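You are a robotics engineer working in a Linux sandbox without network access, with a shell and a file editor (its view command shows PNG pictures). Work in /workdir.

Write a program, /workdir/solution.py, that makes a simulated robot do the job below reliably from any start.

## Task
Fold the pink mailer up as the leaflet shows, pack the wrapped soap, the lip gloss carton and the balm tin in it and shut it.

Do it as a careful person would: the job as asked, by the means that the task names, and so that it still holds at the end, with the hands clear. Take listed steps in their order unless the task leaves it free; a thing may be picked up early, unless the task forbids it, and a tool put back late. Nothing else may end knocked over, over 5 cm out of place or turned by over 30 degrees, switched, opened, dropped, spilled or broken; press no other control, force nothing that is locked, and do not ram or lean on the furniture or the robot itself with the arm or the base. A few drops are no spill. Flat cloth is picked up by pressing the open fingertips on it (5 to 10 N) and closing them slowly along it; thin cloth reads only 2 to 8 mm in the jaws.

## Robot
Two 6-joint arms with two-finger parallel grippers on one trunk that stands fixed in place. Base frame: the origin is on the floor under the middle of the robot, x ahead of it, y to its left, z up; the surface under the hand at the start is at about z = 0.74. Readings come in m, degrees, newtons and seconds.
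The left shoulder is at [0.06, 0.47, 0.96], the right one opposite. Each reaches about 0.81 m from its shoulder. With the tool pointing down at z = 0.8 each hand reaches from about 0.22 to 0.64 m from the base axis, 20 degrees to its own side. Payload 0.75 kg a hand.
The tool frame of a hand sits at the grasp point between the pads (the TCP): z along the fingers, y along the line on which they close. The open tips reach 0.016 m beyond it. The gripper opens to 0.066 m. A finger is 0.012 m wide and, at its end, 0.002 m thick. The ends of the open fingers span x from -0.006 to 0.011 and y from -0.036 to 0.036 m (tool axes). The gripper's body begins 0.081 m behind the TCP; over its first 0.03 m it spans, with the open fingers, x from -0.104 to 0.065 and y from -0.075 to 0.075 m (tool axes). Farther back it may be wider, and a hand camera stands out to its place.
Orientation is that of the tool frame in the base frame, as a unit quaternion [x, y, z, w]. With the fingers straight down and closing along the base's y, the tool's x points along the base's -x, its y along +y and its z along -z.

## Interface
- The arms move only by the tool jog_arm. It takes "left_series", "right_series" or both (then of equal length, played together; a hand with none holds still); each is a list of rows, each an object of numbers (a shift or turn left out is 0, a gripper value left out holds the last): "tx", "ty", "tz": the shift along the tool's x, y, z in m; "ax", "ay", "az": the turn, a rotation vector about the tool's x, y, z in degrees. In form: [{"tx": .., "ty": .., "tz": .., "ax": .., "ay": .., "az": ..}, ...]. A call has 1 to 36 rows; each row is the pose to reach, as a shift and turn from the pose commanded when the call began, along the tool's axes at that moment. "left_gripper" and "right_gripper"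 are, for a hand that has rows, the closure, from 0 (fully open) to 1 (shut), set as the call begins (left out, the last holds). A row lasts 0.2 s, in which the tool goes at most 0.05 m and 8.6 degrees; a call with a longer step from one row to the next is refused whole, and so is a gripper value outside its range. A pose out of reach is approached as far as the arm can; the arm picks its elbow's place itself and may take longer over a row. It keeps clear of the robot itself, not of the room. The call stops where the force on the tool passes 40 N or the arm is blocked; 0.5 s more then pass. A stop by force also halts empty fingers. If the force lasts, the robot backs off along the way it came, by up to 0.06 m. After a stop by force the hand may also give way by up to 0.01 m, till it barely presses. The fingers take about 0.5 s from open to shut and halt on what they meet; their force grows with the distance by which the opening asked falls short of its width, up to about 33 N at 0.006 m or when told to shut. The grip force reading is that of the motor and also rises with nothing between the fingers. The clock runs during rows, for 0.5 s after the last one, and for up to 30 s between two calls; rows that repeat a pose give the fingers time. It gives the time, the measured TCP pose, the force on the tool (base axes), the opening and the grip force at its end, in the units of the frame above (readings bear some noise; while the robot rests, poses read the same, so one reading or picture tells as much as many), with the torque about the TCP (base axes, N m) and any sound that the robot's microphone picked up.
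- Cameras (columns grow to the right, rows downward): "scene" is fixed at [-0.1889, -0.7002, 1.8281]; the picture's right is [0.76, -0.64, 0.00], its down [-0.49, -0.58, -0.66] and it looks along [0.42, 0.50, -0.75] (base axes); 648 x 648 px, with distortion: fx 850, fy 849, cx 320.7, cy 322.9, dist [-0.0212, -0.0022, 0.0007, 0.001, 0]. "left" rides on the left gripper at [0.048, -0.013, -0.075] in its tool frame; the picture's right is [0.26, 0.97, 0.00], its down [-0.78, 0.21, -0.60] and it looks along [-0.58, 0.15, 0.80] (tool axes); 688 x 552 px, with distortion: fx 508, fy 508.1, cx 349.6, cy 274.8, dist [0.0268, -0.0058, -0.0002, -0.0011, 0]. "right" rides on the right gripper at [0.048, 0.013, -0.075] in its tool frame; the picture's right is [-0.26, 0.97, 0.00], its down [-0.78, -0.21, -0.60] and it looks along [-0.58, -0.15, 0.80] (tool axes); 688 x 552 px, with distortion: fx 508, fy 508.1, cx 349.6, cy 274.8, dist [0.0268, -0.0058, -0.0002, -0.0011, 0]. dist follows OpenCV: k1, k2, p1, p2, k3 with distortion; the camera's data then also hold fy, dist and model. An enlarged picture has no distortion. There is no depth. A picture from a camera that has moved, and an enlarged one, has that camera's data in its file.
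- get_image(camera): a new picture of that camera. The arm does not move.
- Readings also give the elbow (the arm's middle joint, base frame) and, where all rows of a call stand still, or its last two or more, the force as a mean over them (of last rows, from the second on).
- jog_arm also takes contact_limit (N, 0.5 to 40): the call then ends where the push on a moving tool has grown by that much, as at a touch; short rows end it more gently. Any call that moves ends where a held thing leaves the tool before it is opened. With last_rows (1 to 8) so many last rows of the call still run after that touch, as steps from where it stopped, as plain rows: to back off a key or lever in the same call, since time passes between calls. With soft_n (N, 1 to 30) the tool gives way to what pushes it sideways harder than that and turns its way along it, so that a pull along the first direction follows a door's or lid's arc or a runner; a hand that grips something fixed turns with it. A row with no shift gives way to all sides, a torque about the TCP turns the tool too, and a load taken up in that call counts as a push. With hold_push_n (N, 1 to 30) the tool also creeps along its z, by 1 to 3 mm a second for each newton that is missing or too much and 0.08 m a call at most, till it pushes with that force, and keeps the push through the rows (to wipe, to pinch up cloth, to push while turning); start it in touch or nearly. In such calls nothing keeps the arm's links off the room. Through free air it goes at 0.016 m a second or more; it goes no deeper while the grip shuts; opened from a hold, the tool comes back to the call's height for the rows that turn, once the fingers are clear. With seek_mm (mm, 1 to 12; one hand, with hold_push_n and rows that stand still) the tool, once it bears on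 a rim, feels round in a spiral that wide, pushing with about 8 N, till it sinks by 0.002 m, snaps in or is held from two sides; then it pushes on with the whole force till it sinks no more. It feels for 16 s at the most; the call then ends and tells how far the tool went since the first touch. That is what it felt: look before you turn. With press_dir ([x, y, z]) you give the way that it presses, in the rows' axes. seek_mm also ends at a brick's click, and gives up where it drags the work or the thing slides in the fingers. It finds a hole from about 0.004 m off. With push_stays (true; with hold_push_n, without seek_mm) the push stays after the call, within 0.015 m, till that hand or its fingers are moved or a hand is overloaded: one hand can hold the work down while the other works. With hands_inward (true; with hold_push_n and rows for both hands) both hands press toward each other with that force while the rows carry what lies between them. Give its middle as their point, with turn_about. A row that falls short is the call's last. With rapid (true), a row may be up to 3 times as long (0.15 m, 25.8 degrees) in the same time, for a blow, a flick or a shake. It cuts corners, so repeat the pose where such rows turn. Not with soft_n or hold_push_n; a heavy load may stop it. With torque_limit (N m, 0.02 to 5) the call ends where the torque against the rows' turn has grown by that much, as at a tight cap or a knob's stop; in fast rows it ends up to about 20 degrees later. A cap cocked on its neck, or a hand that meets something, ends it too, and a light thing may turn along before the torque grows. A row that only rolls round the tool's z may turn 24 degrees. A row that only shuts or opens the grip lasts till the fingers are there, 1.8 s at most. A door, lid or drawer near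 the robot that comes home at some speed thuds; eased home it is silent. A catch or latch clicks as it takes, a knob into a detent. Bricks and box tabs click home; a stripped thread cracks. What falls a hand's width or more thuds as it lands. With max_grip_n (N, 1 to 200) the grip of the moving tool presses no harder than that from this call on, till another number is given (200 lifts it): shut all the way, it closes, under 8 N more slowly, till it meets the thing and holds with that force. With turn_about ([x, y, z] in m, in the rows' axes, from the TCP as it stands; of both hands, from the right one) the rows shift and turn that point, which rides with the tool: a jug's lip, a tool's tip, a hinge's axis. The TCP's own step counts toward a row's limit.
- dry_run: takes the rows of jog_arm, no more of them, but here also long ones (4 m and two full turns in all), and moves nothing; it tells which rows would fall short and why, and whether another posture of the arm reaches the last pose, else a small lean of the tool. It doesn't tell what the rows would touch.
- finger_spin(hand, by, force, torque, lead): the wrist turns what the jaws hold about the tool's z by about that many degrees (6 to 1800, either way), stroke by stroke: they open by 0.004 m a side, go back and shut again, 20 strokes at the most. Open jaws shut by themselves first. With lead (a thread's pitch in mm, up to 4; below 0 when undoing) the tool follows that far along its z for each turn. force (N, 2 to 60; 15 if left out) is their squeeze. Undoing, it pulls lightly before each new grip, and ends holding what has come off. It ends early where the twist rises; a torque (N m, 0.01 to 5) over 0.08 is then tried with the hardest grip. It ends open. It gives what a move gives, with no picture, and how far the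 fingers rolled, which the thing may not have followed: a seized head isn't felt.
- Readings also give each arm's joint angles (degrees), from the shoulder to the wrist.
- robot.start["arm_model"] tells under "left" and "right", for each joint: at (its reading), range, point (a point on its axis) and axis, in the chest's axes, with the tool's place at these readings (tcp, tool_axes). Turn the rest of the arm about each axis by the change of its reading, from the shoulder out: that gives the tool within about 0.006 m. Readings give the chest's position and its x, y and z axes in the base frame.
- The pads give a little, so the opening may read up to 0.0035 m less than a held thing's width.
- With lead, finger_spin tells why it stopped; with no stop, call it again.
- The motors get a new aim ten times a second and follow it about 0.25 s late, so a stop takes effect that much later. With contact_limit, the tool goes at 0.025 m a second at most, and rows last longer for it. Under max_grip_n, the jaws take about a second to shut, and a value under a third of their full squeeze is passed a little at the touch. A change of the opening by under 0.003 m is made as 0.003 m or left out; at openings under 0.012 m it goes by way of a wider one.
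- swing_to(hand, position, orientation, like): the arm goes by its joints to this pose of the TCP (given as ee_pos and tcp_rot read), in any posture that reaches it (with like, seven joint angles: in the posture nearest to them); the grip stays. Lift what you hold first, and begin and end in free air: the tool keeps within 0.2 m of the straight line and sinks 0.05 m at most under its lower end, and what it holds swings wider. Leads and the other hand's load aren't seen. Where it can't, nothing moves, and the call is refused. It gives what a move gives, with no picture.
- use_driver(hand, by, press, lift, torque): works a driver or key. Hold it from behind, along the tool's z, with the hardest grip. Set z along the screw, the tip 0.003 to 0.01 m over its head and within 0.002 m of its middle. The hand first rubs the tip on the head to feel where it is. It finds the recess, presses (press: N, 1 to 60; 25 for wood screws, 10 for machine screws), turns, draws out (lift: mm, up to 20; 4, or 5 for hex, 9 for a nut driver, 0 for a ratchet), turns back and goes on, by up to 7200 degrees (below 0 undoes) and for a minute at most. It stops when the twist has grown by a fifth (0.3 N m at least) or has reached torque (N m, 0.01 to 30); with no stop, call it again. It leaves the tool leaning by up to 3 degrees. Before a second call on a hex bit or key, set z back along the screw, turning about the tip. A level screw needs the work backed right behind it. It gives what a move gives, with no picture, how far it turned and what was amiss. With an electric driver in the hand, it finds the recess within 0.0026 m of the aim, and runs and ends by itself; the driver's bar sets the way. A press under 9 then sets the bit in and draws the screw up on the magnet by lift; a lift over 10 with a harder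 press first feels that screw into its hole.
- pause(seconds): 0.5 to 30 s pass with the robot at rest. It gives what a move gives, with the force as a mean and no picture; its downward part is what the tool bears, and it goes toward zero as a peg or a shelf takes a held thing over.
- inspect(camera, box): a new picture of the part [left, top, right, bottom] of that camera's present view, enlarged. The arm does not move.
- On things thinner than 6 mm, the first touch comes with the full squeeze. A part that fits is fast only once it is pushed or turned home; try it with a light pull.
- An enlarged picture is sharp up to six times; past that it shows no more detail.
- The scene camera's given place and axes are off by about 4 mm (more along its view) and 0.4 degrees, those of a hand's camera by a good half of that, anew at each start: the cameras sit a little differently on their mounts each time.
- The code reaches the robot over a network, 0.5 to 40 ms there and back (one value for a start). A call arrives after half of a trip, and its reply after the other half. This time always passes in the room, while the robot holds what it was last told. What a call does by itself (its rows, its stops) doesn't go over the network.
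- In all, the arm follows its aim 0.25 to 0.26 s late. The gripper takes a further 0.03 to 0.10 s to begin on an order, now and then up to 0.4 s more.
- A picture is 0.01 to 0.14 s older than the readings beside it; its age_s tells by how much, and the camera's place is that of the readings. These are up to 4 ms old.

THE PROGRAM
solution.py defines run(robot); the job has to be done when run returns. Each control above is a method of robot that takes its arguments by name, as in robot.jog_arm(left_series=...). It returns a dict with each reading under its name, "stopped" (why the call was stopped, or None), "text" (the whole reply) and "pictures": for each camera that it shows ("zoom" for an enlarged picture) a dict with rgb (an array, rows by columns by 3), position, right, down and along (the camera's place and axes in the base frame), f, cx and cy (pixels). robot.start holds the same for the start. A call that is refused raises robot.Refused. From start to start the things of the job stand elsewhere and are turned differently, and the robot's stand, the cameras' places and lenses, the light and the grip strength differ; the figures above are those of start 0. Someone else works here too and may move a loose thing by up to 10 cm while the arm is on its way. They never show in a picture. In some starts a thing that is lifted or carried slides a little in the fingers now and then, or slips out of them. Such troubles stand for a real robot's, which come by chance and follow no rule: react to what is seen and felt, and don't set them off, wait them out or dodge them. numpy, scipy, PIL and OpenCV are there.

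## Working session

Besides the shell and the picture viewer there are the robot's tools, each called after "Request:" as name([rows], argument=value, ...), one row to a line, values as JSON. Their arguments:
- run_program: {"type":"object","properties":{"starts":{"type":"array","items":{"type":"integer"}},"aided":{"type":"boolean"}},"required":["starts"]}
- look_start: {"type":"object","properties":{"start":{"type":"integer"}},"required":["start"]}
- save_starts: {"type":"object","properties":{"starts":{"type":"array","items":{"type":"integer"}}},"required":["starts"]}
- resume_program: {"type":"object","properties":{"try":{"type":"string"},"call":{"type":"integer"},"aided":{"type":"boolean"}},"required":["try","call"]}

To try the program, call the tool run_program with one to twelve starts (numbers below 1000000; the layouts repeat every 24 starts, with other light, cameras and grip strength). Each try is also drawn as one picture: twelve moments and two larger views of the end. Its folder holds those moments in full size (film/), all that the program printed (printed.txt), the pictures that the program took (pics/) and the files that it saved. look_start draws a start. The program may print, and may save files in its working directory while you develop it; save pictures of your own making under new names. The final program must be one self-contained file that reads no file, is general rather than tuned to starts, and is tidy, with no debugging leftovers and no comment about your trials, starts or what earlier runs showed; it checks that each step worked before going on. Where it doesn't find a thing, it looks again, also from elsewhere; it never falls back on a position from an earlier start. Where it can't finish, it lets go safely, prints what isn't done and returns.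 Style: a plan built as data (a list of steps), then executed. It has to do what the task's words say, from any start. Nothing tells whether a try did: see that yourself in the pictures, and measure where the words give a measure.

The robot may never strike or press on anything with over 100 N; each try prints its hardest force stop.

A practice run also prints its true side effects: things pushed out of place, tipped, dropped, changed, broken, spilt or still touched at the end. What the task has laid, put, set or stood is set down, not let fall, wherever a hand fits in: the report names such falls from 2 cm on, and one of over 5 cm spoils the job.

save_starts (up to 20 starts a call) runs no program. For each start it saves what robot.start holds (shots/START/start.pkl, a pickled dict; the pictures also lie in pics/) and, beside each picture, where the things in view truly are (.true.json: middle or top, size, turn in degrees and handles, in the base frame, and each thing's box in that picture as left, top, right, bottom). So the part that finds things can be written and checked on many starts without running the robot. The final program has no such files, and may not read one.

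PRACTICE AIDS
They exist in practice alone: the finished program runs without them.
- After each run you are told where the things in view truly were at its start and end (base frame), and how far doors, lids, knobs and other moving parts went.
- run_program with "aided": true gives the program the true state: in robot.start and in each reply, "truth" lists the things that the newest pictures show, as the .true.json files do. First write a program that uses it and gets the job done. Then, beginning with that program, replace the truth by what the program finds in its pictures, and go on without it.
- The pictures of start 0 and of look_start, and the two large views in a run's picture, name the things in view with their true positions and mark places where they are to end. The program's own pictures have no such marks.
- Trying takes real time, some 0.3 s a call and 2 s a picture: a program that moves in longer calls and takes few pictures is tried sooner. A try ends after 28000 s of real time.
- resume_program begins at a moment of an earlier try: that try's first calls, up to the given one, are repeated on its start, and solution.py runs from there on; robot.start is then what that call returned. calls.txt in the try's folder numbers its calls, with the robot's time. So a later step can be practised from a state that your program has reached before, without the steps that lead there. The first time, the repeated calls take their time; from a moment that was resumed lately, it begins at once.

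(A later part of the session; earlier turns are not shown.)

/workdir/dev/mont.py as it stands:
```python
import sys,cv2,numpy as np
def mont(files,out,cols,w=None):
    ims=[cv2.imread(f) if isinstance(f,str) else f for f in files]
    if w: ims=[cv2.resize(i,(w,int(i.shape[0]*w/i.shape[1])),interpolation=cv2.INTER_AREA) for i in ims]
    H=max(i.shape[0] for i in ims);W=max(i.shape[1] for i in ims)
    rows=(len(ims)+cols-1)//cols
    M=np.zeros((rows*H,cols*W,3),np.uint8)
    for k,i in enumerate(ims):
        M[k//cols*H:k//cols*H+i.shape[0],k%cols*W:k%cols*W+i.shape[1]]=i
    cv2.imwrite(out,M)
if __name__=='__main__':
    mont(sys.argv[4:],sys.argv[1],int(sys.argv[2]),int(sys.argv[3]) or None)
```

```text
truly, at the start (base frame, m): pink mailer middle [0.355, 0.141, 0.741], turned -57.0 degrees; wrapped soap middle [0.459, -0.293, 0.755], turned -169.0 degrees; pink mailer inside top [0.359, 0.143, 0.743], turned -57.0 degrees; lip gloss carton middle [0.442, -0.21, 0.755], turned -169.0 degrees; balm tin middle [0.426, -0.132, 0.754], turned -169.0 degrees; project board middle [0.442, -0.21, 0.743], turned -169.0 degrees; pink mailer front wall middle [0.279, 0.092, 0.741], turned to 0.0 degrees (shut 90.0, open 0.0); pink mailer right inner wall middle [0.46, -0.022, 0.741], turned to 0.0 degrees (shut 90.0, open 0.0); pink mailer right front ear middle [0.343, -0.005, 0.741], turned to -0.0 degrees (shut 90.0, open 0.0); pink mailer right outer wall middle [0.423, 0.036, 0.741], turned to -0.0 degrees (shut 90.0, open 0.0); pink mailer right wall top middle [0.442, 0.007, 0.741], turned to 0.0 degrees (shut 90.0, open 0.0); pink mailer back wall middle [0.432, 0.19, 0.741], turned to -0.0 degrees (shut 90.0, open 0.0); pink mailer right back ear middle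 [0.493, 0.092, 0.741], turned to 0.0 degrees (shut 90.0, open 0.0); pink mailer left front ear middle [0.218, 0.191, 0.741], turned to -0.0 degrees (shut 90.0, open 0.0); pink mailer left outer wall middle [0.288, 0.246, 0.741], turned to -0.0 degrees (shut 90.0, open 0.0); pink mailer left back ear middle [0.368, 0.287, 0.741], turned to 0.0 degrees (shut 90.0, open 0.0)
truly, at the end (base frame, m): pink mailer middle [0.365, 0.101, 0.741], turned -27.0 degrees; pillow mist middle [0.336, -0.72, 0.786], turned -90.0 degrees; earplugs middle [0.326, -0.8, 0.752], turned -78.0 degrees; pink mailer left wall top middle [0.285, 0.142, 0.805], turned to 79.9 degrees (shut 90.0, open 0.0); pink mailer back wall middle [0.392, 0.152, 0.773], turned to 91.2 degrees (shut 90.0, open 0.0); pink mailer left lid wing middle [0.293, 0.139, 0.779], turned to 90.6 degrees (shut 90.0, open 0.0); pink mailer left outer wall middle [0.282, 0.143, 0.773], turned to 89.6 degrees (shut 90.0, open 0.0); pink mailer left inner wall middle [0.288, 0.14, 0.775], turned to 99.3 degrees (shut 90.0, open 0.0); tray middle [0.506, -0.75, 0.757], turned -90.0 degrees; pink mailer lid middle [0.365, 0.101, 0.802], turned to 91.1 degrees (shut 90.0, open 0.0); pink mailer left front ear middle [0.27, 0.112, 0.772], turned to 89.5 degrees (shut 90.0, open 0.0); project board middle [0.442, -0.21, 0.743], turned -169.0 degrees
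truly, parts that move: pink mailer front wall turns from 90 (shut) to 0 (open) degrees: 0 at the start, -0.5 to 137.4 on the way, 89.2 at the end; pink mailer right inner wall turns from 90 (shut) to 0 (open) degrees: 0 at the start, 0 to 104.8 on the way, 99.3 at the end; pink mailer right front ear turns from 90 (shut) to 0 (open) degrees: -0 at the start, -3.8 to 145.6 on the way, 89.5 at the end; pink mailer right outer wall turns from 90 (shut) to 0 (open) degrees: -0 at the start, -0 to 90.5 on the way, 89.6 at the end; pink mailer right wall top turns from 90 (shut) to 0 (open) degrees: 0 at the start, 0 to 99.2 on the way, 80 at the end; pink mailer back wall turns from 90 (shut) to 0 (open) degrees: -0 at the start, -0.1 to 147.3 on the way, 91.2 at the end; pink mailer right back ear turns from 90 (shut) to 0 (open) degrees: 0 at the start, -26.8 to 143.9 on the way, 89.5 at the end; pink mailer left front ear turns from 90 (shut) to 0 (open) degrees: -0 at the start, -3.8 to 150.1 on the way, 89.5 at the end
The mailer is folded, packed and shut.

start 2007: the program ran to its end; ended at 1130 s after 490 calls; force stops 0; side effects: none; picture: runs/104_start2007/film.png
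truly, at the start (base frame, m): pink mailer middle [0.423, 0.23, 0.741], turned -83.0 degrees; wrapped soap middle [0.424, -0.291, 0.755], turned 146.0 degrees; pink mailer inside top [0.427, 0.231, 0.743], turned -83.0 degrees; lip gloss carton middle [0.472, -0.22, 0.755], turned 146.0 degrees; balm tin middle [0.517, -0.154, 0.754], turned 146.0 degrees; pink mailer right front ear middle [0.348, 0.104, 0.741], turned to -0.0 degrees (shut 90.0, open 0.0); pink mailer front wall middle [0.333, 0.22, 0.741], turned to 0.0 degrees (shut 90.0, open 0.0); pink mailer right outer wall middle [0.437, 0.106, 0.741], turned to -0.0 degrees (shut 90.0, open 0.0); pink mailer right wall top middle [0.441, 0.071, 0.741], turned to 0.0 degrees (shut 90.0, open 0.0); project board middle [0.472, -0.22, 0.743], turned 146.0 degrees; pink mailer right inner wall middle [0.445, 0.037, 0.741], turned to 0.0 degrees (shut 90.0, open 0.0); pink mailer right back ear middle [0.525, 0.125, 0.741], turned to 0.0 degrees (shut 90.0, open 0.0); pink mailer left front ear middle [0.321, 0.335, 0.741], turned to -0.0 degrees (shut 90.0, open 0.0); pink mailer back wall middle [0.513, 0.241, 0.741], turned to -0.0 degrees (shut 90.0, open 0.0); pink mailer left outer wall middle [0.408, 0.354, 0.741], turned to -0.0 degrees (shut 90.0, open 0.0); pink mailer left wall top middle [0.404, 0.389, 0.741], turned to 0.0 degrees (shut 90.0, open 0.0)
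truly, at the end (base frame, m): pink mailer middle [0.383, 0.117, 0.741], turned -28.0 degrees; pillow mist middle [0.436, -0.67, 0.786], turned -90.0 degrees; pink mailer left wall top middle [0.304, 0.159, 0.805], turned to 82.3 degrees (shut 90.0, open 0.0); pink mailer left outer wall middle [0.301, 0.161, 0.773], turned to 89.6 degrees (shut 90.0, open 0.0); pink mailer left lid wing middle [0.311, 0.156, 0.779], turned to 89.1 degrees (shut 90.0, open 0.0); pink mailer left inner wall middle [0.307, 0.158, 0.774], turned to 97.0 degrees (shut 90.0, open 0.0); earplugs middle [0.426, -0.75, 0.752], turned -78.0 degrees; pink mailer back wall middle [0.411, 0.169, 0.773], turned to 91.2 degrees (shut 90.0, open 0.0); project board middle [0.473, -0.22, 0.743], turned 146.0 degrees; pink mailer lid middle [0.384, 0.118, 0.802], turned to 91.1 degrees (shut 90.0, open 0.0); tray middle [0.606, -0.7, 0.757], turned -90.0 degrees
truly, parts that move: pink mailer right front ear turns from 90 (shut) to 0 (open) degrees: -0 at the start, -5.3 to 144.6 on the way, 89.5 at the end; pink mailer front wall turns from 90 (shut) to 0 (open) degrees: 0 at the start, 0 to 138.4 on the way, 89.2 at the end; pink mailer right outer wall turns from 90 (shut) to 0 (open) degrees: -0 at the start, -0.1 to 90.5 on the way, 89.7 at the end; pink mailer right wall top turns from 90 (shut) to 0 (open) degrees: 0 at the start, 0 to 99 on the way, 79.7 at the end; pink mailer right inner wall turns from 90 (shut) to 0 (open) degrees: 0 at the start, 0 to 109.2 on the way, 99.6 at the end; pink mailer right back ear turns from 90 (shut) to 0 (open) degrees: 0 at the start, -27.8 to 144.1 on the way, 89.5 at the end; pink mailer left front ear turns from 90 (shut) to 0 (open) degrees: -0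 at the start, -5.3 to 154 on the way, 89.5 at the end; pink mailer back wall turns from 90 (shut) to 0 (open) degrees: -0 at the start, -0 to 147.8 on the way, 91.2 at the end
The mailer is folded, packed and shut.

start 2008: the program ran to its end; ended at 1465 s after 600 calls; force stops 0; side effects: none; picture: runs/104_start2008/film.png
truly, at the start (base frame, m): pink mailer middle [0.413, 0.206, 0.741], turned -87.0 degrees; wrapped soap middle [0.414, -0.184, 0.755], turned 61.0 degrees; pink mailer inside top [0.417, 0.206, 0.743], turned -87.0 degrees; lip gloss carton middle [0.488, -0.226, 0.755], turned 61.0 degrees; balm tin middle [0.558, -0.265, 0.754], turned 61.0 degrees; pink mailer front wall middle [0.323, 0.2, 0.741], turned to 0.0 degrees (shut 90.0, open 0.0); pink mailer right front ear middle [0.331, 0.084, 0.741], turned to -0.0 degrees (shut 90.0, open 0.0); pink mailer right outer wall middle [0.421, 0.081, 0.741], turned to -0.0 degrees (shut 90.0, open 0.0); pink mailer right wall top middle [0.423, 0.046, 0.741], turned to 0.0 degrees (shut 90.0, open 0.0); pink mailer left front ear middle [0.318, 0.316, 0.741], turned to -0.0 degrees (shut 90.0, open 0.0); pink mailer right inner wall middle [0.425, 0.012, 0.741], turned to 0.0 degrees (shut 90.0, open 0.0); project board middle [0.488, -0.226, 0.743], turned 61.0 degrees; pink mailer left outer wall middle [0.406, 0.33, 0.741], turned to -0.0 degrees (shut 90.0, open 0.0); pink mailer back wall middle [0.504, 0.211, 0.741], turned to -0.0 degrees (shut 90.0, open 0.0); pink mailer right back ear middle [0.509, 0.095, 0.741], turned to 0.0 degrees (shut 90.0, open 0.0); pink mailer left wall top middle [0.404, 0.365, 0.741], turned to 0.0 degrees (shut 90.0, open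 0.0)
truly, at the end (base frame, m): pink mailer middle [0.382, 0.121, 0.741], turned -27.0 degrees; pink mailer left wall top middle [0.302, 0.161, 0.805], turned to 80.1 degrees (shut 90.0, open 0.0); pink mailer left outer wall middle [0.299, 0.163, 0.773], turned to 89.6 degrees (shut 90.0, open 0.0); pink mailer left lid wing middle [0.31, 0.158, 0.779], turned to 91.6 degrees (shut 90.0, open 0.0); pink mailer left inner wall middle [0.305, 0.16, 0.775], turned to 99.1 degrees (shut 90.0, open 0.0); pink mailer back wall middle [0.408, 0.173, 0.773], turned to 91.2 degrees (shut 90.0, open 0.0); pink mailer lid middle [0.382, 0.121, 0.802], turned to 91.1 degrees (shut 90.0, open 0.0); project board middle [0.488, -0.226, 0.743], turned 61.0 degrees
truly, parts that move: pink mailer front wall turns from 90 (shut) to 0 (open) degrees: 0 at the start, -0.6 to 136.8 on the way, 89.2 at the end; pink mailer right front ear turns from 90 (shut) to 0 (open) degrees: -0 at the start, -2.9 to 144.1 on the way, 89.5 at the end; pink mailer right outer wall turns from 90 (shut) to 0 (open) degrees: -0 at the start, -0 to 90.4 on the way, 89.6 at the end; pink mailer right wall top turns from 90 (shut) to 0 (open) degrees: 0 at the start, -0.1 to 99 on the way, 80.4 at the end; pink mailer left front ear turns from 90 (shut) to 0 (open) degrees: -0 at the start, -2.9 to 151 on the way, 89.5 at the end; pink mailer right inner wall turns from 90 (shut) to 0 (open) degrees: 0 at the start, 0 to 110.8 on the way, 98.8 at the end; pink mailer left outer wall turns from 90 (shut) to 0 (open) degrees: -0 at the start, -0 to 90.4 on the way, 89.6 at the end; pink mailer back wall turns from 90 (shut) to 0 (open) degrees: -0 at the start, -0 to 147.9 on the way, 91.2 at the end
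The mailer is folded, packed and shut.

start 2009: the program ran to its end; ended at 1066 s after 422 calls; force stops 0; side effects: none; picture: runs/104_start2009/film.png
truly, at the start (base frame, m): pink mailer middle [0.31, 0.119, 0.741], turned -72.0 degrees; wrapped soap middle [0.472, -0.223, 0.755], turned -87.0 degrees; pink mailer inside top [0.313, 0.12, 0.743], turned -72.0 degrees; lip gloss carton middle [0.387, -0.227, 0.755], turned -87.0 degrees; balm tin middle [0.307, -0.231, 0.754], turned -87.0 degrees; project board middle [0.387, -0.227, 0.743], turned -87.0 degrees; pink mailer back wall middle [0.396, 0.146, 0.741], turned to -0.0 degrees (shut 90.0, open 0.0); pink mailer right outer wall middle [0.347, -0.001, 0.741], turned to -0.0 degrees (shut 90.0, open 0.0); pink mailer right inner wall middle [0.368, -0.067, 0.741], turned to 0.0 degrees (shut 90.0, open 0.0); pink mailer right back ear middle [0.43, 0.035, 0.741], turned to 0.0 degrees (shut 90.0, open 0.0); pink mailer front wall middle [0.224, 0.091, 0.741], turned to 0.0 degrees (shut 90.0, open 0.0); pink mailer right wall top middle [0.358, -0.034, 0.741], turned to 0.0 degrees (shut 90.0, open 0.0); pink mailer right front ear middle [0.26, -0.019, 0.741], turned to -0.0 degrees (shut 90.0, open 0.0); pink mailer left outer wall middle [0.272, 0.238, 0.741], turned to -0.0 degrees (shut 90.0, open 0.0); pink mailer left back ear middle [0.36, 0.256, 0.741], turned to 0.0 degrees (shut 90.0, open 0.0); pink mailer lid middle [0.481, 0.173, 0.741], turned to -0.0 degrees (shut 90.0, open 0.0)
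truly, at the end (base frame, m): pink mailer middle [0.353, 0.109, 0.741], turned -27.0 degrees; pillow mist middle [0.336, -0.77, 0.786], turned -90.0 degrees; pink mailer left wall top middle [0.273, 0.151, 0.805], turned to 79.9 degrees (shut 90.0, open 0.0); pink mailer back wall middle [0.38, 0.161, 0.773], turned to 91.2 degrees (shut 90.0, open 0.0); pink mailer left lid wing middle [0.28, 0.147, 0.779], turned to 90.9 degrees (shut 90.0, open 0.0); pink mailer left outer wall middle [0.27, 0.152, 0.773], turned to 89.6 degrees (shut 90.0, open 0.0); project board middle [0.387, -0.227, 0.743], turned -87.0 degrees; pink mailer left inner wall middle [0.276, 0.149, 0.775], turned to 99.4 degrees (shut 90.0, open 0.0); pink mailer lid middle [0.353, 0.109, 0.802], turned to 91.1 degrees (shut 90.0, open 0.0); pink mailer left front ear middle [0.257, 0.121, 0.772], turned to 89.5 degrees (shut 90.0, open 0.0); tray middle [0.506, -0.8, 0.757], turned -90.0 degrees
truly, parts that move: pink mailer back wall turns from 90 (shut) to 0 (open) degrees: -0 at the start, -0 to 144.2 on the way, 91.2 at the end; pink mailer right outer wall turns from 90 (shut) to 0 (open) degrees: -0 at the start, -0 to 90.5 on the way, 89.6 at the end; pink mailer right inner wall turns from 90 (shut) to 0 (open) degrees: 0 at the start, 0 to 110.5 on the way, 99.4 at the end; pink mailer right back ear turns from 90 (shut) to 0 (open) degrees: 0 at the start, -18 to 149.2 on the way, 89.5 at the end; pink mailer front wall turns from 90 (shut) to 0 (open) degrees: 0 at the start, 0 to 138.3 on the way, 89.2 at the end; pink mailer right wall top turns from 90 (shut) to 0 (open) degrees: 0 at the start, -0.2 to 94.7 on the way, 79.9 at the end; pink mailer right front ear turns from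 90 (shut) to 0 (open) degrees: -0 at the start, -5.2 to 147.4 on the way, 89.5 at the end; pink mailer left outer wall turns from 90 (shut) to 0 (open) degrees: -0 at the start, -0 to 90.4 on the way, 89.6 at the end
The mailer is folded, packed and shut.

start 2010: the program ran to its end; ended at 1081 s after 463 calls; force stops 0; side effects: none; picture: runs/104_start2010/film.png
truly, at the start (base frame, m): pink mailer middle [0.364, 0.239, 0.741], turned -71.0 degrees; wrapped soap middle [0.375, -0.087, 0.755], turned 10.0 degrees; pink mailer inside top [0.368, 0.24, 0.743], turned -71.0 degrees; lip gloss carton middle [0.391, -0.171, 0.755], turned 10.0 degrees; balm tin middle [0.405, -0.25, 0.754], turned 10.0 degrees; project board middle [0.391, -0.171, 0.743], turned 10.0 degrees; pink mailer right inner wall middle [0.429, 0.056, 0.741], turned to 0.0 degrees (shut 90.0, open 0.0); pink mailer right front ear middle [0.319, 0.1, 0.741], turned to -0.0 degrees (shut 90.0, open 0.0); pink mailer right wall top middle [0.417, 0.088, 0.741], turned to 0.0 degrees (shut 90.0, open 0.0); pink mailer front wall middle [0.279, 0.209, 0.741], turned to 0.0 degrees (shut 90.0, open 0.0); pink mailer right outer wall middle [0.406, 0.121, 0.741], turned to -0.0 degrees (shut 90.0, open 0.0); pink mailer back wall middle [0.45, 0.269, 0.741], turned to -0.0 degrees (shut 90.0, open 0.0); pink mailer left outer wall middle [0.323, 0.357, 0.741], turned to -0.0 degrees (shut 90.0, open 0.0); pink mailer right back ear middle [0.487, 0.159, 0.741], turned to 0.0 degrees (shut 90.0, open 0.0); pink mailer left front ear middle [0.242, 0.319, 0.741], turned to -0.0 degrees (shut 90.0, open 0.0); pink mailer left back ear middle [0.41, 0.378, 0.741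], turned to 0.0 degrees (shut 90.0, open 0.0)
truly, at the end (base frame, m): pink mailer middle [0.368, 0.102, 0.741], turned -28.0 degrees; pillow mist middle [0.386, -0.67, 0.786], turned -90.0 degrees; earplugs middle [0.376, -0.75, 0.752], turned -78.0 degrees; pink mailer left wall top middle [0.288, 0.144, 0.805], turned to 80.8 degrees (shut 90.0, open 0.0); pink mailer left outer wall middle [0.285, 0.146, 0.773], turned to 89.6 degrees (shut 90.0, open 0.0); pink mailer back wall middle [0.395, 0.154, 0.773], turned to 91.2 degrees (shut 90.0, open 0.0); pink mailer left lid wing middle [0.296, 0.141, 0.779], turned to 91.2 degrees (shut 90.0, open 0.0); pink mailer left inner wall middle [0.291, 0.142, 0.775], turned to 98.4 degrees (shut 90.0, open 0.0); project board middle [0.391, -0.171, 0.743], turned 10.0 degrees; tray middle [0.556, -0.7, 0.757], turned -90.0 degrees; pink mailer lid middle [0.368, 0.102, 0.802], turned to 91.1 degrees (shut 90.0, open 0.0); pink mailer left front ear middle [0.273, 0.115, 0.772], turned to 89.5 degrees (shut 90.0, open 0.0)
truly, parts that move: pink mailer right inner wall turns from 90 (shut) to 0 (open) degrees: 0 at the start, 0 to 108.6 on the way, 99.2 at the end; pink mailer right front ear turns from 90 (shut) to 0 (open) degrees: -0 at the start, -5.7 to 146.8 on the way, 89.5 at the end; pink mailer right wall top turns from 90 (shut) to 0 (open) degrees: 0 at the start, -0.1 to 97.8 on the way, 80.1 at the end; pink mailer front wall turns from 90 (shut) to 0 (open) degrees: 0 at the start, -0.1 to 138.6 on the way, 89.2 at the end; pink mailer right outer wall turns from 90 (shut) to 0 (open) degrees: -0 at the start, -0.1 to 90.5 on the way, 89.6 at the end; pink mailer back wall turns from 90 (shut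) to 0 (open) degrees: -0 at the start, -0 to 143.8 on the way, 91.2 at the end; pink mailer left outer wall turns from 90 (shut) to 0 (open) degrees: -0 at the start, -0 to 90.4 on the way, 89.6 at the end; pink mailer right back ear turns from 90 (shut) to 0 (open) degrees: 0 at the start, -17.2 to 146.4 on the way, 89.5 at the end
The mailer is folded, packed and shut.

start 2011: the program ran to its end; ended at 1118 s after 488 calls; force stops 0; side effects: none; picture: runs/104_start2011/film.png
truly, at the start (base frame, m): pink mailer middle [0.379, 0.194, 0.741], turned -74.0 degrees; wrapped soap middle [0.501, -0.341, 0.755], turned -179.0 degrees; pink mailer inside top [0.383, 0.195, 0.743], turned -74.0 degrees; lip gloss carton middle [0.5, -0.256, 0.755], turned -179.0 degrees; balm tin middle [0.499, -0.176, 0.754], turned -179.0 degrees; project board middle [0.5, -0.256, 0.743], turned -179.0 degrees; pink mailer right front ear middle [0.325, 0.058, 0.741], turned to -0.0 degrees (shut 90.0, open 0.0); pink mailer front wall middle [0.292, 0.17, 0.741], turned to 0.0 degrees (shut 90.0, open 0.0); pink mailer right inner wall middle [0.432, 0.007, 0.741], turned to 0.0 degrees (shut 90.0, open 0.0); pink mailer right outer wall middle [0.413, 0.074, 0.741], turned to -0.0 degrees (shut 90.0, open 0.0); pink mailer right wall top middle [0.422, 0.04, 0.741], turned to 0.0 degrees (shut 90.0, open 0.0); pink mailer left front ear middle [0.261, 0.282, 0.741], turned to -0.0 degrees (shut 90.0, open 0.0); pink mailer right back ear middle [0.496, 0.107, 0.741], turned to 0.0 degrees (shut 90.0, open 0.0); pink mailer back wall middle [0.466, 0.219, 0.741], turned to -0.0 degrees (shut 90.0, open 0.0); pink mailer left outer wall middle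 [0.345, 0.314, 0.741], turned to -0.0 degrees (shut 90.0, open 0.0); pink mailer left wall top middle [0.335, 0.348, 0.741], turned to 0.0 degrees (shut 90.0, open 0.0)
truly, at the end (base frame, m): pink mailer middle [0.382, 0.107, 0.741], turned -28.0 degrees; pillow mist middle [0.386, -0.72, 0.786], turned -90.0 degrees; pink mailer left wall top middle [0.302, 0.149, 0.805], turned to 81.3 degrees (shut 90.0, open 0.0); project board middle [0.5, -0.256, 0.743], turned -179.0 degrees; pink mailer left outer wall middle [0.299, 0.151, 0.773], turned to 89.6 degrees (shut 90.0, open 0.0); pink mailer left lid wing middle [0.31, 0.146, 0.779], turned to 89.1 degrees (shut 90.0, open 0.0); pink mailer back wall middle [0.409, 0.159, 0.773], turned to 91.2 degrees (shut 90.0, open 0.0); pink mailer left inner wall middle [0.306, 0.147, 0.775], turned to 98.0 degrees (shut 90.0, open 0.0); pink mailer lid middle [0.382, 0.108, 0.802], turned to 91.1 degrees (shut 90.0, open 0.0); tray middle [0.556, -0.75, 0.757], turned -90.0 degrees
truly, parts that move: pink mailer right front ear turns from 90 (shut) to 0 (open) degrees: -0 at the start, -5.7 to 143.2 on the way, 89.5 at the end; pink mailer front wall turns from 90 (shut) to 0 (open) degrees: 0 at the start, 0 to 138.7 on the way, 89.2 at the end; pink mailer right inner wall turns from 90 (shut) to 0 (open) degrees: 0 at the start, 0 to 108.5 on the way, 99.7 at the end; pink mailer right outer wall turns from 90 (shut) to 0 (open) degrees: -0 at the start, -0.1 to 90.5 on the way, 89.7 at the end; pink mailer right wall top turns from 90 (shut) to 0 (open) degrees: 0 at the start, 0 to 97.2 on the way, 79.6 at the end; pink mailer left front ear turns from 90 (shut) to 0 (open) degrees: -0 at the start, -5.7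 to 153.4 on the way, 89.5 at the end; pink mailer right back ear turns from 90 (shut) to 0 (open) degrees: 0 at the start, -27.8 to 145.1 on the way, 89.5 at the end; pink mailer back wall turns from 90 (shut) to 0 (open) degrees: -0 at the start, -0 to 148.1 on the way, 91.2 at the end
The mailer is folded, packed and shut.
```

View /workdir/runs/104_start2004/film.png

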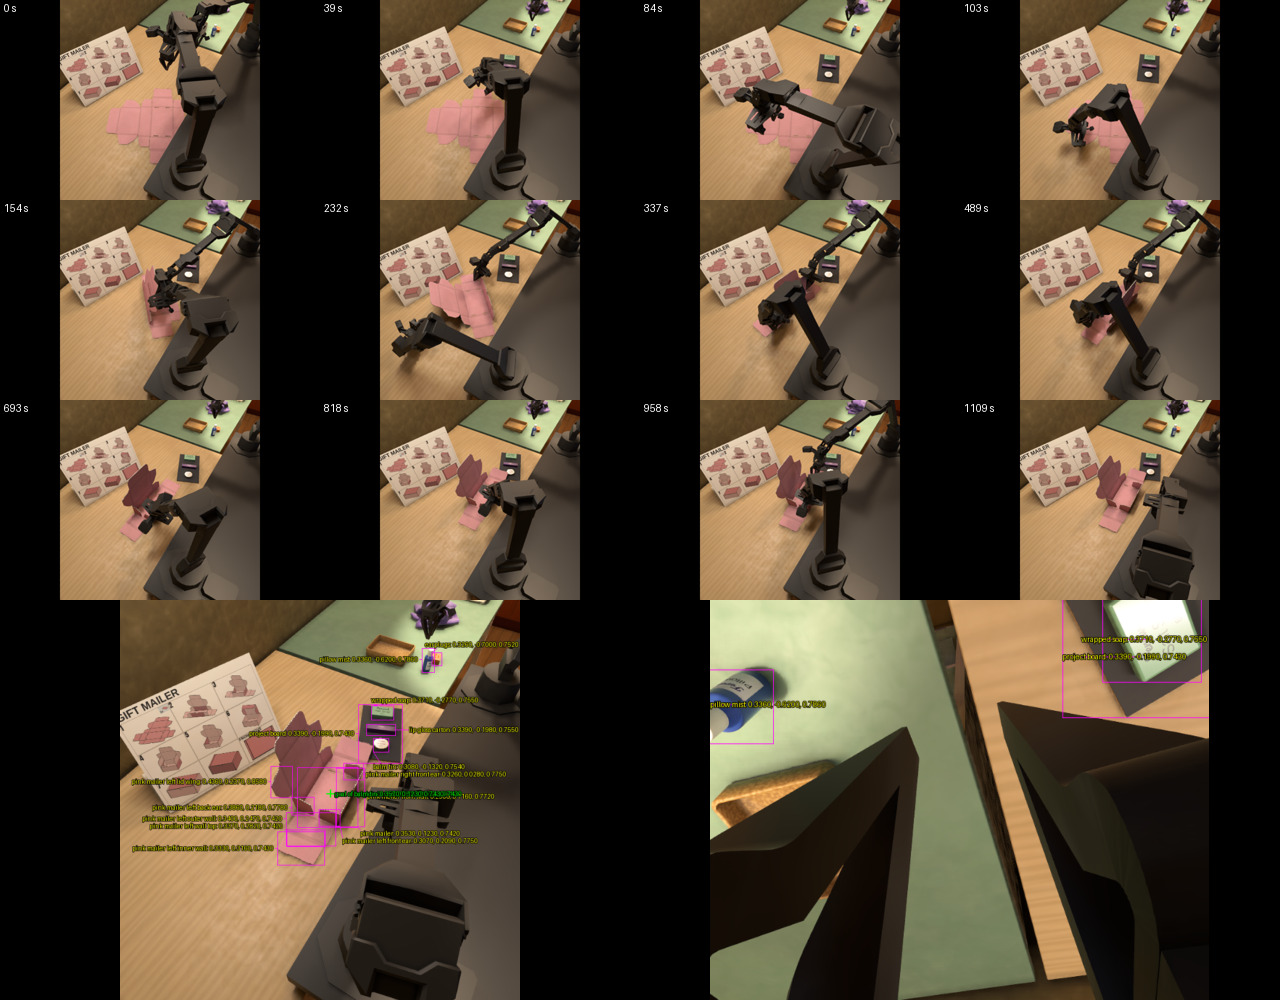

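View /workdir/runs/104_start2011/film.png

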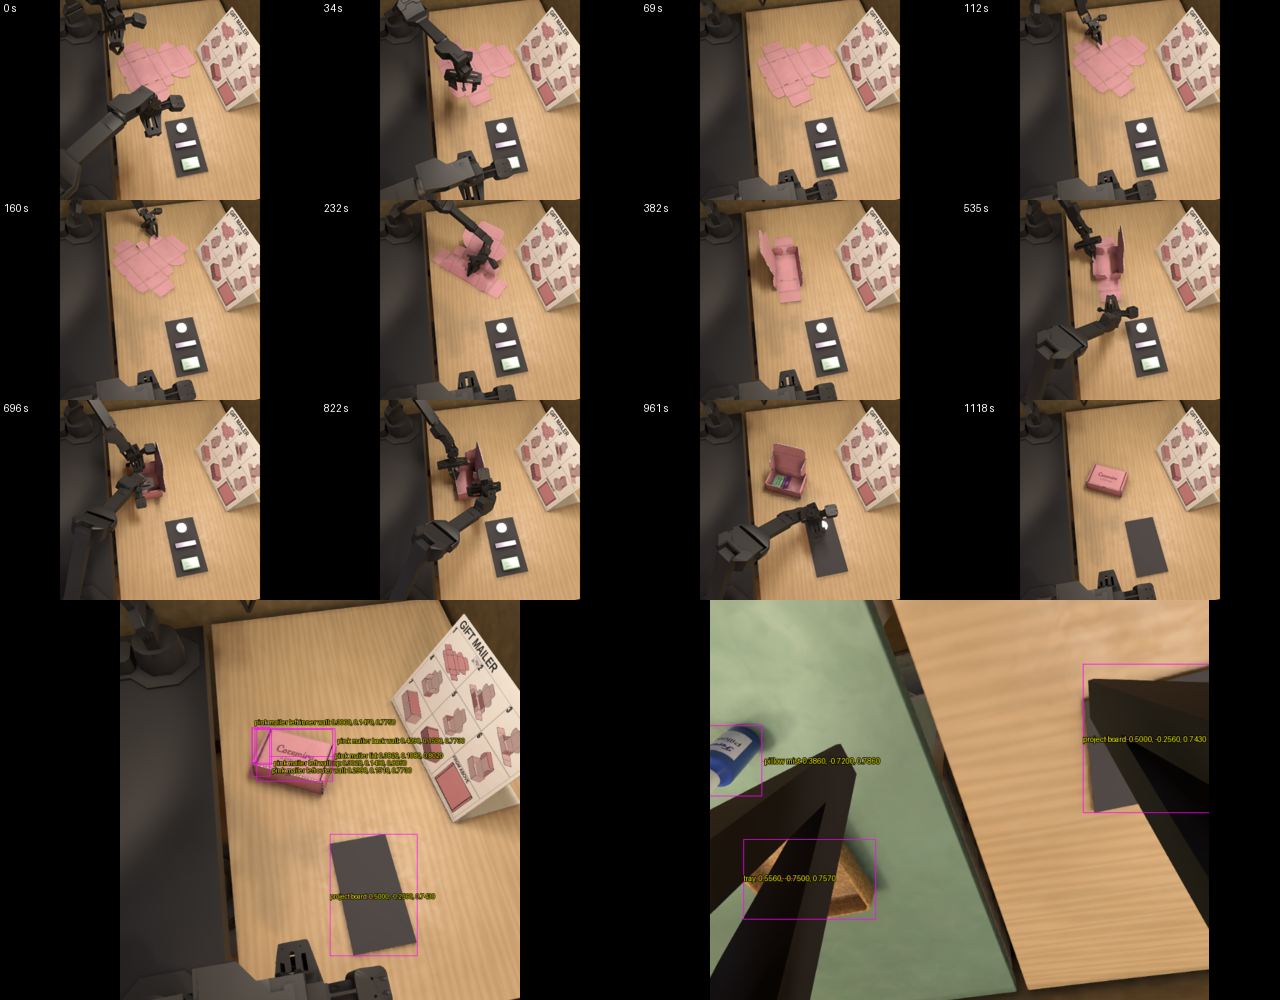

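```bash
cd /workdir; ls runs/104_start2004 runs/104_start2004/pics | head -80; head -c 1500 runs/104_start2004/calls.txt; cat runs/104_start2004/printed.txt
```

```text
runs/104_start2004:
calls.txt
film
film.png
pics
printed.txt
solution.py

runs/104_start2004/pics:
000_left.json
000_left.png
000_right.json
000_right.png
000_scene.json
000_scene.png
005_scene.json
005_scene.png
010_left.json
010_left.png
012_left.json
012_left.png
016_left.json
016_left.png
019_left.json
019_left.png
021_left.json
021_left.png
024_left.json
024_left.png
028_right.json
028_right.png
031_right.json
031_right.png
033_right.json
033_right.png
036_right.json
036_right.png
039_right.json
039_right.png
041_right.json
041_right.png
047_scene.json
047_scene.png
048_zoom.json
048_zoom.png
051_zoom.json
051_zoom.png
052_left.json
052_left.png
058_left.json
058_left.png
070_zoom.json
070_zoom.png
073_zoom.json
073_zoom.png
096_zoom.json
096_zoom.png
098_zoom.json
098_zoom.png
109_zoom.json
109_zoom.png
112_zoom.json
112_zoom.png
128_zoom.json
128_zoom.png
130_zoom.json
130_zoom.png
141_zoom.json
141_zoom.png
144_zoom.json
144_zoom.png
168_zoom.json
168_zoom.png
169_zoom.json
169_zoom.png
173_zoom.json
173_zoom.png
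181_zoom.json
181_zoom.png
184_zoom.json
1 0.8 s swing_to
2 1.5 s swing_to
3 5.5 s jog_arm
4 5.5 s get_image
5 11.2 s jog_arm
6 18.8 s jog_arm
7 18.8 s get_image
8 22.4 s jog_arm
9 22.4 s get_image
10 30.2 s jog_arm
11 32.7 s jog_arm
12 32.7 s get_image
13 39.1 s jog_arm
14 39.2 s get_image
15 41.8 s jog_arm
16 41.8 s get_image
17 46.6 s jog_arm
18 46.6 s get_image
19 52.1 s jog_arm
20 56.3 s jog_arm
21 56.3 s get_image
22 58.9 s jog_arm
23 58.9 s get_image
24 61.3 s jog_arm
25 61.3 s get_image
26 65.5 s jog_arm
27 65.5 s get_image
28 71.8 s jog_arm
29 71.8 s get_image
30 75.8 s jog_arm
31 75.8 s get_image
32 83.7 s jog_arm
33 84.8 s jog_arm
34 90.2 s jog_arm
35 90.2 s get_image
36 91.0 s inspect
37 96.7 s jog_arm
38 96.7 s inspect
39 96.9 s get_image
40 98.5 s jog_arm
41 99.2 s jog_arm
42 99.9 s jog_arm
43 100.6 s jog_arm
44 101.3 s jog_arm
45 101.3 s get_image
46 102.5 s jog_arm
47 104.1 s jog_arm
48 105.4 s jog_arm
49 108.4 s jog_arm
50 110.9 s pause
51 112.0 s jog_arm
52 113.6 s jog_arm
53 118.2 s jog_arm
54 118.2 s inspect
55 126.8 s jog_arm
56 126.8 s inspect
57 128.4 s jog_arm
58 130.1 s jog_arm
59 131.6 s jog_arm
60 134.5 s jog_arm
61 139.9 s jog_arm
62 141.0 s jog_arm
63 142.1 s jog_arm
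64 143.6 s jog_arm
65 149.1 s jog_arm
66 153.7 s pause
67 157.8 s jog_arm
68 159.1 s jog_arm
69 164.2 s jog_arm
70 166.6 s jog_arm
71 168.1 s jog_arm
72 170.5 s jog_arm
73 177.9 s jog_arm
74 177.9 s inspect
75 184.8 s jog_arm
76 184.8 s inspect
77 187.0 s jog_arm
78 188.8 s jog_arm
79 194.3 s jog_arm
80 203.8 s pause
81 206.Trouble: fold ears did not come out right.
Trouble: the right hand has no hold of the side wall.
Trouble: the right hand has no hold of the side wall.
Trouble: the right hand has no hold of the side wall.
Trouble: the right hand has no hold of the side wall.
Trouble: the right hand has no hold of the side wall.
Trouble: the right hand has no hold of the side wall.
Trouble: the right hand has no hold of the side wall.
Stopped, as a step failed again and again. Not done: roll the right side, roll the left side, fold the lid's left wing, fold the lid's right wing, pack the soap, pack the lip gloss carton, pack the balm tin, shut the lid.
```

```bash
cd /workdir; ls runs/104_start2004/pics/*.png | sed 's/.*\///' | tr '\n' ' '; echo; awk '$4!="jog_arm"{printf "%s:%s:%s ", $1,$2,$4}' runs/104_start2004/calls.txt; echo; cat src/46_sight.py src/45_mailer.py
```

```text
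000_left.png 000_right.png 000_scene.png 005_scene.png 010_left.png 012_left.png 016_left.png 019_left.png 021_left.png 024_left.png 028_right.png 031_right.png 033_right.png 036_right.png 039_right.png 041_right.png 047_scene.png 048_zoom.png 051_zoom.png 052_left.png 058_left.png 070_zoom.png 073_zoom.png 096_zoom.png 098_zoom.png 109_zoom.png 112_zoom.png 128_zoom.png 130_zoom.png 141_zoom.png 144_zoom.png 168_zoom.png 169_zoom.png 173_zoom.png 181_zoom.png 184_zoom.png 200_zoom.png 204_zoom.png 212_zoom.png 214_zoom.png 238_zoom.png 240_zoom.png 257_zoom.png 260_zoom.png 290_zoom.png 293_zoom.png 320_zoom.png 324_zoom.png 351_zoom.png 354_zoom.png 381_zoom.png 384_zoom.png 411_zoom.png 414_zoom.png 441_zoom.png 444_zoom.png 
1:0.8:swing_to 2:1.5:swing_to 4:5.5:get_image 7:18.8:get_image 9:22.4:get_image 12:32.7:get_image 14:39.2:get_image 16:41.8:get_image 18:46.6:get_image 21:56.3:get_image 23:58.9:get_image 25:61.3:get_image 27:65.5:get_image 29:71.8:get_image 31:75.8:get_image 35:90.2:get_image 36:91.0:inspect 38:96.7:inspect 39:96.9:get_image 45:101.3:get_image 50:110.9:pause 54:118.2:inspect 56:126.8:inspect 66:153.7:pause 74:177.9:inspect 76:184.8:inspect 80:203.8:pause 85:214.5:inspect 87:220.6:inspect 95:250.9:pause 100:269.2:inspect 102:274.7:inspect 111:300.7:inspect 113:318.7:inspect 121:346.8:pause 127:366.7:pause 134:385.7:inspect 135:400.1:inspect 137:421.2:inspect 145:443.0:inspect 147:461.0:inspect 155:489.4:pause 162:508.4:inspect 165:532.6:inspect 173:551.1:inspect 175:556.6:inspect 183:587.7:pause 189:606.8:pause 196:628.2:inspect 198:646.6:inspect 206:667.3:pause 214:685.7:inspect 216:693.3:inspect 237:728.9:swing_to 240:732.9:swing_to 245:747.6:inspect 248:758.5:inspect 266:788.9:swing_to 269:792.9:swing_to 274:807.4:inspect 277:818.5:inspect 295:848.2:swing_to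 298:852.2:swing_to 303:867.1:inspect 306:877.9:inspect 324:908.2:swing_to 327:912.2:swing_to 332:927.1:inspect 335:937.9:inspect 353:968.6:swing_to 356:972.6:swing_to 361:987.7:inspect 364:998.9:inspect 382:1029.2:swing_to 385:1033.2:swing_to 390:1048.2:inspect 393:1059.0:inspect 411:1089.5:swing_to 414:1093.4:swing_to 
# ---------------------------------------------------------------- seeing the folded mailer

POSE_SLACK = {"x": 0.03, "y": 0.03, "yaw": 10}
PANEL_SIDES = {name: ConvexHull(panel[3]).equations for name, panel in PANELS.items()}


def rocked(degrees):
    """The mailer's pose when it is tipped back about the crease of its back wall."""
    R, point = turn(EX, -degrees), np.array([0, 0.0595, 0])
    return pose(R, point - R @ point)


def placed_panels(state):
    """The panels' poses in the base frame. A state holds x, y, yaw, rock and each crease's angle."""
    floor = flat(state["x"], state["y"], state["yaw"], TABLE) @ rocked(state["rock"])
    return np.array([floor @ T for T in panel_poses(state).values()])


def panel_edges():
    """Points on the panels' outlines: their panels, places and directions."""
    parts = [along_polygon(panel[3], 5 * MM, 3 * MM) for panel in PANELS.values()]
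    owner = np.concatenate([np.full(len(points), k) for k, (points, _) in enumerate(parts)])
    return owner, *(np.insert(np.vstack(rows), 2, 0, 1) for rows in zip(*parts))


EDGE_OWNER, EDGE_POINTS, EDGE_ALONG = panel_edges()


def carry(poses, points):
    """Points, each taken along by its own pose."""
    return np.einsum("nij,nj->ni", poses[:, :3, :3], points) + poses[:, :3, 3]


def first_hit(poses, rays):
    """For rays from the origin: the first panel that they meet (-1 if none), and at what multiple of their length."""
    nearest, which = np.full(len(rays), np.inf), np.full(len(rays), -1)
    for k, (T, sides) in enumerate(zip(poses, PANEL_SIDES.values())):
        eye, ways = inv(T)[:3, 3], rays @ T[:3, :3]
        far = (CARD * (eye[2] > 0) - eye[2]) / (ways[:, 2] + 1e-12)
        hit = (((eye + far[:, None] * ways)[:, :2] @ sides[:, :2].T + sides[:, 2]).max(1) < 0) & (far < nearest) & (far > 0)
        nearest[hit], which[hit] = far[hit], k
    return which, nearest


class Sight:
    """A picture, with its camera's true pose, to which the mailer's model is fitted."""

    def __init__(self, picture, camera, balls=()):
        self.picture, self.seeing = picture, inv(camera)
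        pink_map(picture)
        self.logs = np.log(cv2.GaussianBlur(picture["rgb"].astype(np.float32), (0, 0), 1.1) + 20)
        rows, columns = np.indices(picture["light"].shape)
        rays = np.dstack([columns - picture["cx"], rows - picture["cy"], np.full(rows.shape, picture["f"])]) @ camera[:3, :3].T
        over_stand = camera[0, 3] + rays[..., 0] * (STAND_Z - camera[2, 3]) / np.minimum(rays[..., 2], -1)
        self.free = (over_stand > STAND_X + 0.008).astype(np.float32)
        for *centre, radius in balls:
            point = apply(self.seeing, centre)
            size = int((radius + 0.012) * picture["f"] / point[2])
            cv2.circle(self.free, np.clip(pixels(picture, point), -5000, 5000).astype(int).tolist(), size, 0, -1)
        self.trust = self.free * np.clip((picture["light"] - 0.13) / 0.12, 0, 1)
        self.card = (np.clip((picture["hue"] - 0.6) / 0.25, -1, 1) * self.trust).astype(np.float32)

    def ignore_fingers(self, mount):
        """Leave out the open fingers before a hand's camera."""
        for side in (-1, 1):
            corners = np.array([(x, side * y, z) for z, xs, ys in ((18, (-4, 10), (31, 38)), (-35, (-24, 22), (35, 60))) for x in xs for y in ys])
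            outline = np.clip(pixels(self.picture, apply(inv(mount), corners * MM)), -3000, 3000).astype(np.int32)
            cv2.fillConvexPoly(self.free, cv2.convexHull(outline), 0)

    def shape(self, poses):
        """The part of the picture that the panels cover."""
        mask = np.zeros(self.card.shape, np.uint8)
        for T, (*_, outline) in zip(poses, PANELS.values()):
            corners = pixels(self.picture, apply(T, np.insert(outline, 2, CARD * (T[:3, 2] @ T[:3, 3] < 0), 1)))
            cv2.fillPoly(mask, [np.round(np.clip(corners, -3000, 3000) * 8).astype(np.int32)], 1, shift=3)
        return mask

    def edges(self, poses):
        """The edges that show: panels, points on them, picture places, outward normals, and which are the rim."""
        toward = np.einsum("ki,ki->k", poses[:, :3, 2], poses[:, :3, 3]) / np.linalg.norm(poses[:, :3, 3], axis=1)
        own = poses[EDGE_OWNER]
        local = EDGE_POINTS + np.outer(toward[EDGE_OWNER] < 0, CARD * EZ)
        points = carry(own, local)
        at = pixels(self.picture, points)
        normal = (pixels(self.picture, carry(own, local + 1e-4 * EDGE_ALONG)) - at)[:, ::-1] * (1, -1)
        normal *= np.sign(toward[EDGE_OWNER, None]) / (np.linalg.norm(normal, axis=1, keepdims=True) + 1e-12)
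        beside = points + np.insert(normal, 2, 0, 1) * 3 * MM
        which, far = first_hit(poses, np.vstack([points, beside]))
        behind, beyond = which[len(at):], far[len(at):]
        step = np.einsum("ni,ni->n", own[:, :3, 2], beside * np.minimum(beyond, 9)[:, None] - points)
        same = (abs(np.einsum("ni,ni->n", own[:, :3, 2], poses[behind, :3, 2])) > 0.93) & (abs(step) < 2.5 * MM)
        shown = (far[:len(at)] > 0.9975) & (beyond > 0.99) & ~same & (abs(toward[EDGE_OWNER]) > 0.06)
        shown &= in_view(self.picture, at, 8) & (sample(self.free, at[None])[0] > 0.9)
        return EDGE_OWNER[shown], local[shown], at[shown], normal[shown], behind[shown] < 0

    def contrast(self, at, normal, steps):
        """How fast the colour changes across edges, at steps along their normals."""
        places, along = at[:, None] + steps[:, None] * normal[:, None], normal[:, None, ::-1] * (1, -1)
        change = sum(sample(self.logs, places + k * along + normal[:, None]) - sample(self.logs, places + k * along - normal[:, None])
                     for k in (-3, 0, 3))
        return np.linalg.norm(change, axis=2) / 3

    def merit(self, state):
        """How well a state explains the card's area and its inner edges, in square pixels."""
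        poses = self.seeing @ placed_panels(state)
        _, _, at, normal, rim = self.edges(poses)
        merit = float((self.card * self.shape(poses)).sum())
        if (~rim).any():
            strength = self.contrast(at[~rim], normal[~rim], np.array([-2.0, 0, 2])).max(1)
            merit += 30 * (np.minimum(strength / 0.14, 1) - 0.45).sum()
        return merit

    def match(self, state, span):
        """Where the model's edges are seen, within a span of pixels."""
        owner, local, at, normal, rim = self.edges(self.seeing @ placed_panels(state))
        if not len(at):
            return owner, local, at, normal, rim
        steps = np.arange(-span, span + 0.01, 0.5)
        places = at[:, None] + steps[:, None] * normal[:, None]
        pink = sample(self.picture["hue"], places) - 0.6
        leaves = (pink > 0) & (np.roll(pink, -1, 1) <= 0) & (steps < span) & (sample(self.trust, places) > 0.5)
        strength = self.contrast(at, normal, steps)
        peaks = (strength == ndimage.maximum_filter1d(strength, 5)) & (strength > 0.07) & (abs(steps) < span)
        worth = np.where(rim[:, None], leaves, peaks * np.minimum(strength, 0.3)) * np.exp(-(steps / span) ** 2)
        found = worth.max(1) > 0
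        seen = at + (steps[worth.argmax(1)] + 0.25 * rim)[:, None] * normal
        return owner[found], local[found], seen[found], normal[found], rim[found]

    def refine(self, state, slack, spans):
        """Fit the quantities named in slack, each held to its present value as loosely as given."""
        names, scale = list(slack), np.array(list(slack.values()), float)
        start, x = np.array([state[name] for name in names]), np.zeros(len(slack))

        def moved(x):
            return {**state, **dict(zip(names, start + x * scale))}

        def misses(x):
            points = carry((self.seeing @ placed_panels(moved(x)))[owner], local)
            return ((pixels(self.picture, points) - seen) * normal).sum(1) / max(span / 4, 1)
        for span in spans:
            owner, local, seen, normal, rim = self.match(moved(x), span)
            for _ in range(2):
                miss = misses(x)
                J = np.array([misses(x + 0.01 * step) - miss for step in np.eye(len(x))]) / 0.01
                weight = np.where(rim, 0.3, 0.12) / (1 + miss ** 2)
                x = x - np.linalg.solve(J * weight @ J.T + np.eye(len(x)), J * weight @ miss + x)
        return moved(x)

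    def locate(self, state, reach, turns):
        """The place and yaw, near those of a state, at which the model covers the card best."""
        step, best = 4, (-np.inf, state)
        middle = np.array([state["x"], state["y"], TABLE + 0.03])
        J = (pixels(self.picture, apply(self.seeing, middle + np.eye(3)[:2] * MM)) - pixels(self.picture, apply(self.seeing, middle))) / MM
        pad = int(reach * abs(J).max() / step) + 1
        card = cv2.copyMakeBorder(cv2.resize(self.card, None, fx=1 / step, fy=1 / step, interpolation=cv2.INTER_AREA),
                                  pad, pad, pad, pad, cv2.BORDER_CONSTANT)
        for yaw in state["yaw"] + np.array(turns):
            mask = self.shape(self.seeing @ placed_panels({**state, "yaw": yaw})).astype(np.float32)
            fit = cv2.matchTemplate(card, cv2.resize(mask, None, fx=1 / step, fy=1 / step, interpolation=cv2.INTER_AREA), cv2.TM_CCORR)
            x, y = middle[:2] + (np.array(cv2.minMaxLoc(fit)[3]) - pad) * step @ np.linalg.inv(J)
            best = max(best, (fit.max(), {**state, "x": x, "y": y, "yaw": yaw}), key=lambda option: option[0])
        return best[1]

    def fit(self, state, loose, doubtful):
        """The best state near a given one. Loose angles are refined, doubtful ones searched over their whole range."""
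        slack = {**POSE_SLACK, **dict.fromkeys(loose, 3), **dict.fromkeys(doubtful, 12)}

        def polished(state):
            for name in doubtful:
                other = max(({**state, name: angle} for angle in range(-20, 125, 5)), key=self.merit)
                state = other if self.merit(other) > self.merit(state) + 12 * abs(other[name] - state[name]) ** 0.8 else state
            return self.refine(state, slack, (12, 8, 5, 3, 3))
        options = [state, self.locate(state, 0.13, range(-32, 33, 4))]
        return polished(max((polished(self.refine(option, slack, (16, 10))) for option in options), key=self.merit))

    def agreement(self, state):
        """The share of the model's rim that is seen where the model has it; less if much of it is hidden."""
        poses = self.seeing @ placed_panels(state)
        shape, rim = self.shape(poses), self.edges(poses)[4].sum()
        shown = (shape * self.free).sum() / (shape.sum() + 1)
        return self.match(state, 3)[4].sum() / max(rim, 80) * min(1, shown / 0.6)

    def interpret(self, expected, earlier, loose, doubtful):
        """The state that the picture shows: near the expected one, unless another is clearly better."""
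        def worth(state):
            return self.merit(state) * (1 + 0.3 * self.agreement(state))
        state = self.fit(expected, loose, doubtful)
        for start in (state, earlier):
            if self.agreement(state) < 0.85:
                other = self.fit(start, loose, sorted({"rock", *doubtful, *loose}))
                state = other if worth(other) - worth(state) > 0.04 * abs(worth(state)) else state
        return state


# ---------------------------------------------------------------- the mailer's panels

def both_halves(half):
    return half + [(-u, v) for u, v in half[::-1] if u]


def panel_table():
    """For each panel: its parent, a point of its crease, the way out from it, and its outline (mm, laid flat)."""
    table = {
        "floor": (None, (0, 0), (0, 0), both_halves([(94, -59.5), (94, 59.5)])),
        "front wall": ("floor", (0, -59.5), (0, -1),
                       both_halves([(0, -111), (6, -113), (9.5, -117), (11, -122), (90.6, -122), (90.6, -59.5)])),
        "back wall": ("floor", (0, 59.5), (0, 1), both_halves([(90.6, 59.5), (90.6, 122.5), (82, 122.5)])),
        "lid": ("back wall", (0, 122.5), (0, 1), both_halves([(82, 122.5), (82, 230), (82, 237), (77.4, 237)])),
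        "tuck flap": ("lid", (0, 237), (0, 1), both_halves(
            [(77.4, 237), (77.4, 273), (75.4, 281.6), (70.4, 288.8), (63.6, 293), (57, 294)]))}
    ear = [(90.6, 62.4), (141.4, 62.4), (145, 66.4), (145, 104.6), (120, 118.3), (90.6, 120.3)]
    for side, sense in (("left", -1), ("right", 1)):
        for name, parent, crease, outline in (
                ("front ear", "front wall", 90.6, [(u, -v) for u, v in ear[::-1]]),
                ("back ear", "back wall", 90.6, ear),
                ("outer wall", "floor", 94, [(94, -60.5), (157, -60.5), (157, -56.4), (157, 56.4), (157, 60.5), (94, 60.5)]),
                ("wall top", side + " outer wall", 157, [(157, -56.4), (164, -56.1), (164, 56.1), (157, 56.4)]),
                ("inner wall", side + " wall top", 164, [
                    (164, -56.1), (224.4, -53.2), (224.4, -42), (227.5, -40), (227.5, -22), (224.4, -20), (224.4, 20),
                    (227.5, 22), (227.5, 40), (224.4, 42), (224.4, 53.2), (164, 56.1)]),
                ("lid wing", "lid", 82, [(82, 125), (91, 126.6), (100, 131), (108.4, 137), (116.4, 144.6), (124.4, 154.4),
                                         (130.4, 162.6), (136, 173), (136, 211.6), (82, 230)])):
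            table[f"{side} {name}"] = (parent, (sense * crease, 0), (sense, 0), [(sense * u, v) for u, v in outline[::sense]])
    return {name: (parent, np.array([*point, 1.5]) * MM, np.array([*out, 0.0]), np.array(outline) * MM)
            for name, (parent, point, out, outline) in table.items()}


PANELS = panel_table()


def panel_poses(angles):
    """For each panel, the pose that takes it from the flat blank to its folded place."""
    poses = {}
    for name, (parent, point, out, _) in PANELS.items():
        if parent is None:
            poses[name] = np.eye(4)
        else:
            R = turn(np.cross(out, EZ), angles.get(name, 0.0))
            poses[name] = poses[parent] @ pose(R, point - R @ point)
    return poses
```

```bash
cd /workdir; P=runs/104_start2004/pics; python3 dev/mont.py /tmp/m.png 4 400 $P/130_zoom.png $P/141_zoom.png $P/144_zoom.png $P/168_zoom.png $P/169_zoom.png $P/173_zoom.png $P/181_zoom.png $P/184_zoom.png $P/200_zoom.png $P/204_zoom.png $P/212_zoom.png $P/214_zoom.png $P/238_zoom.png $P/257_zoom.png $P/260_zoom.png $P/290_zoom.png
```

```text
(no output)
```

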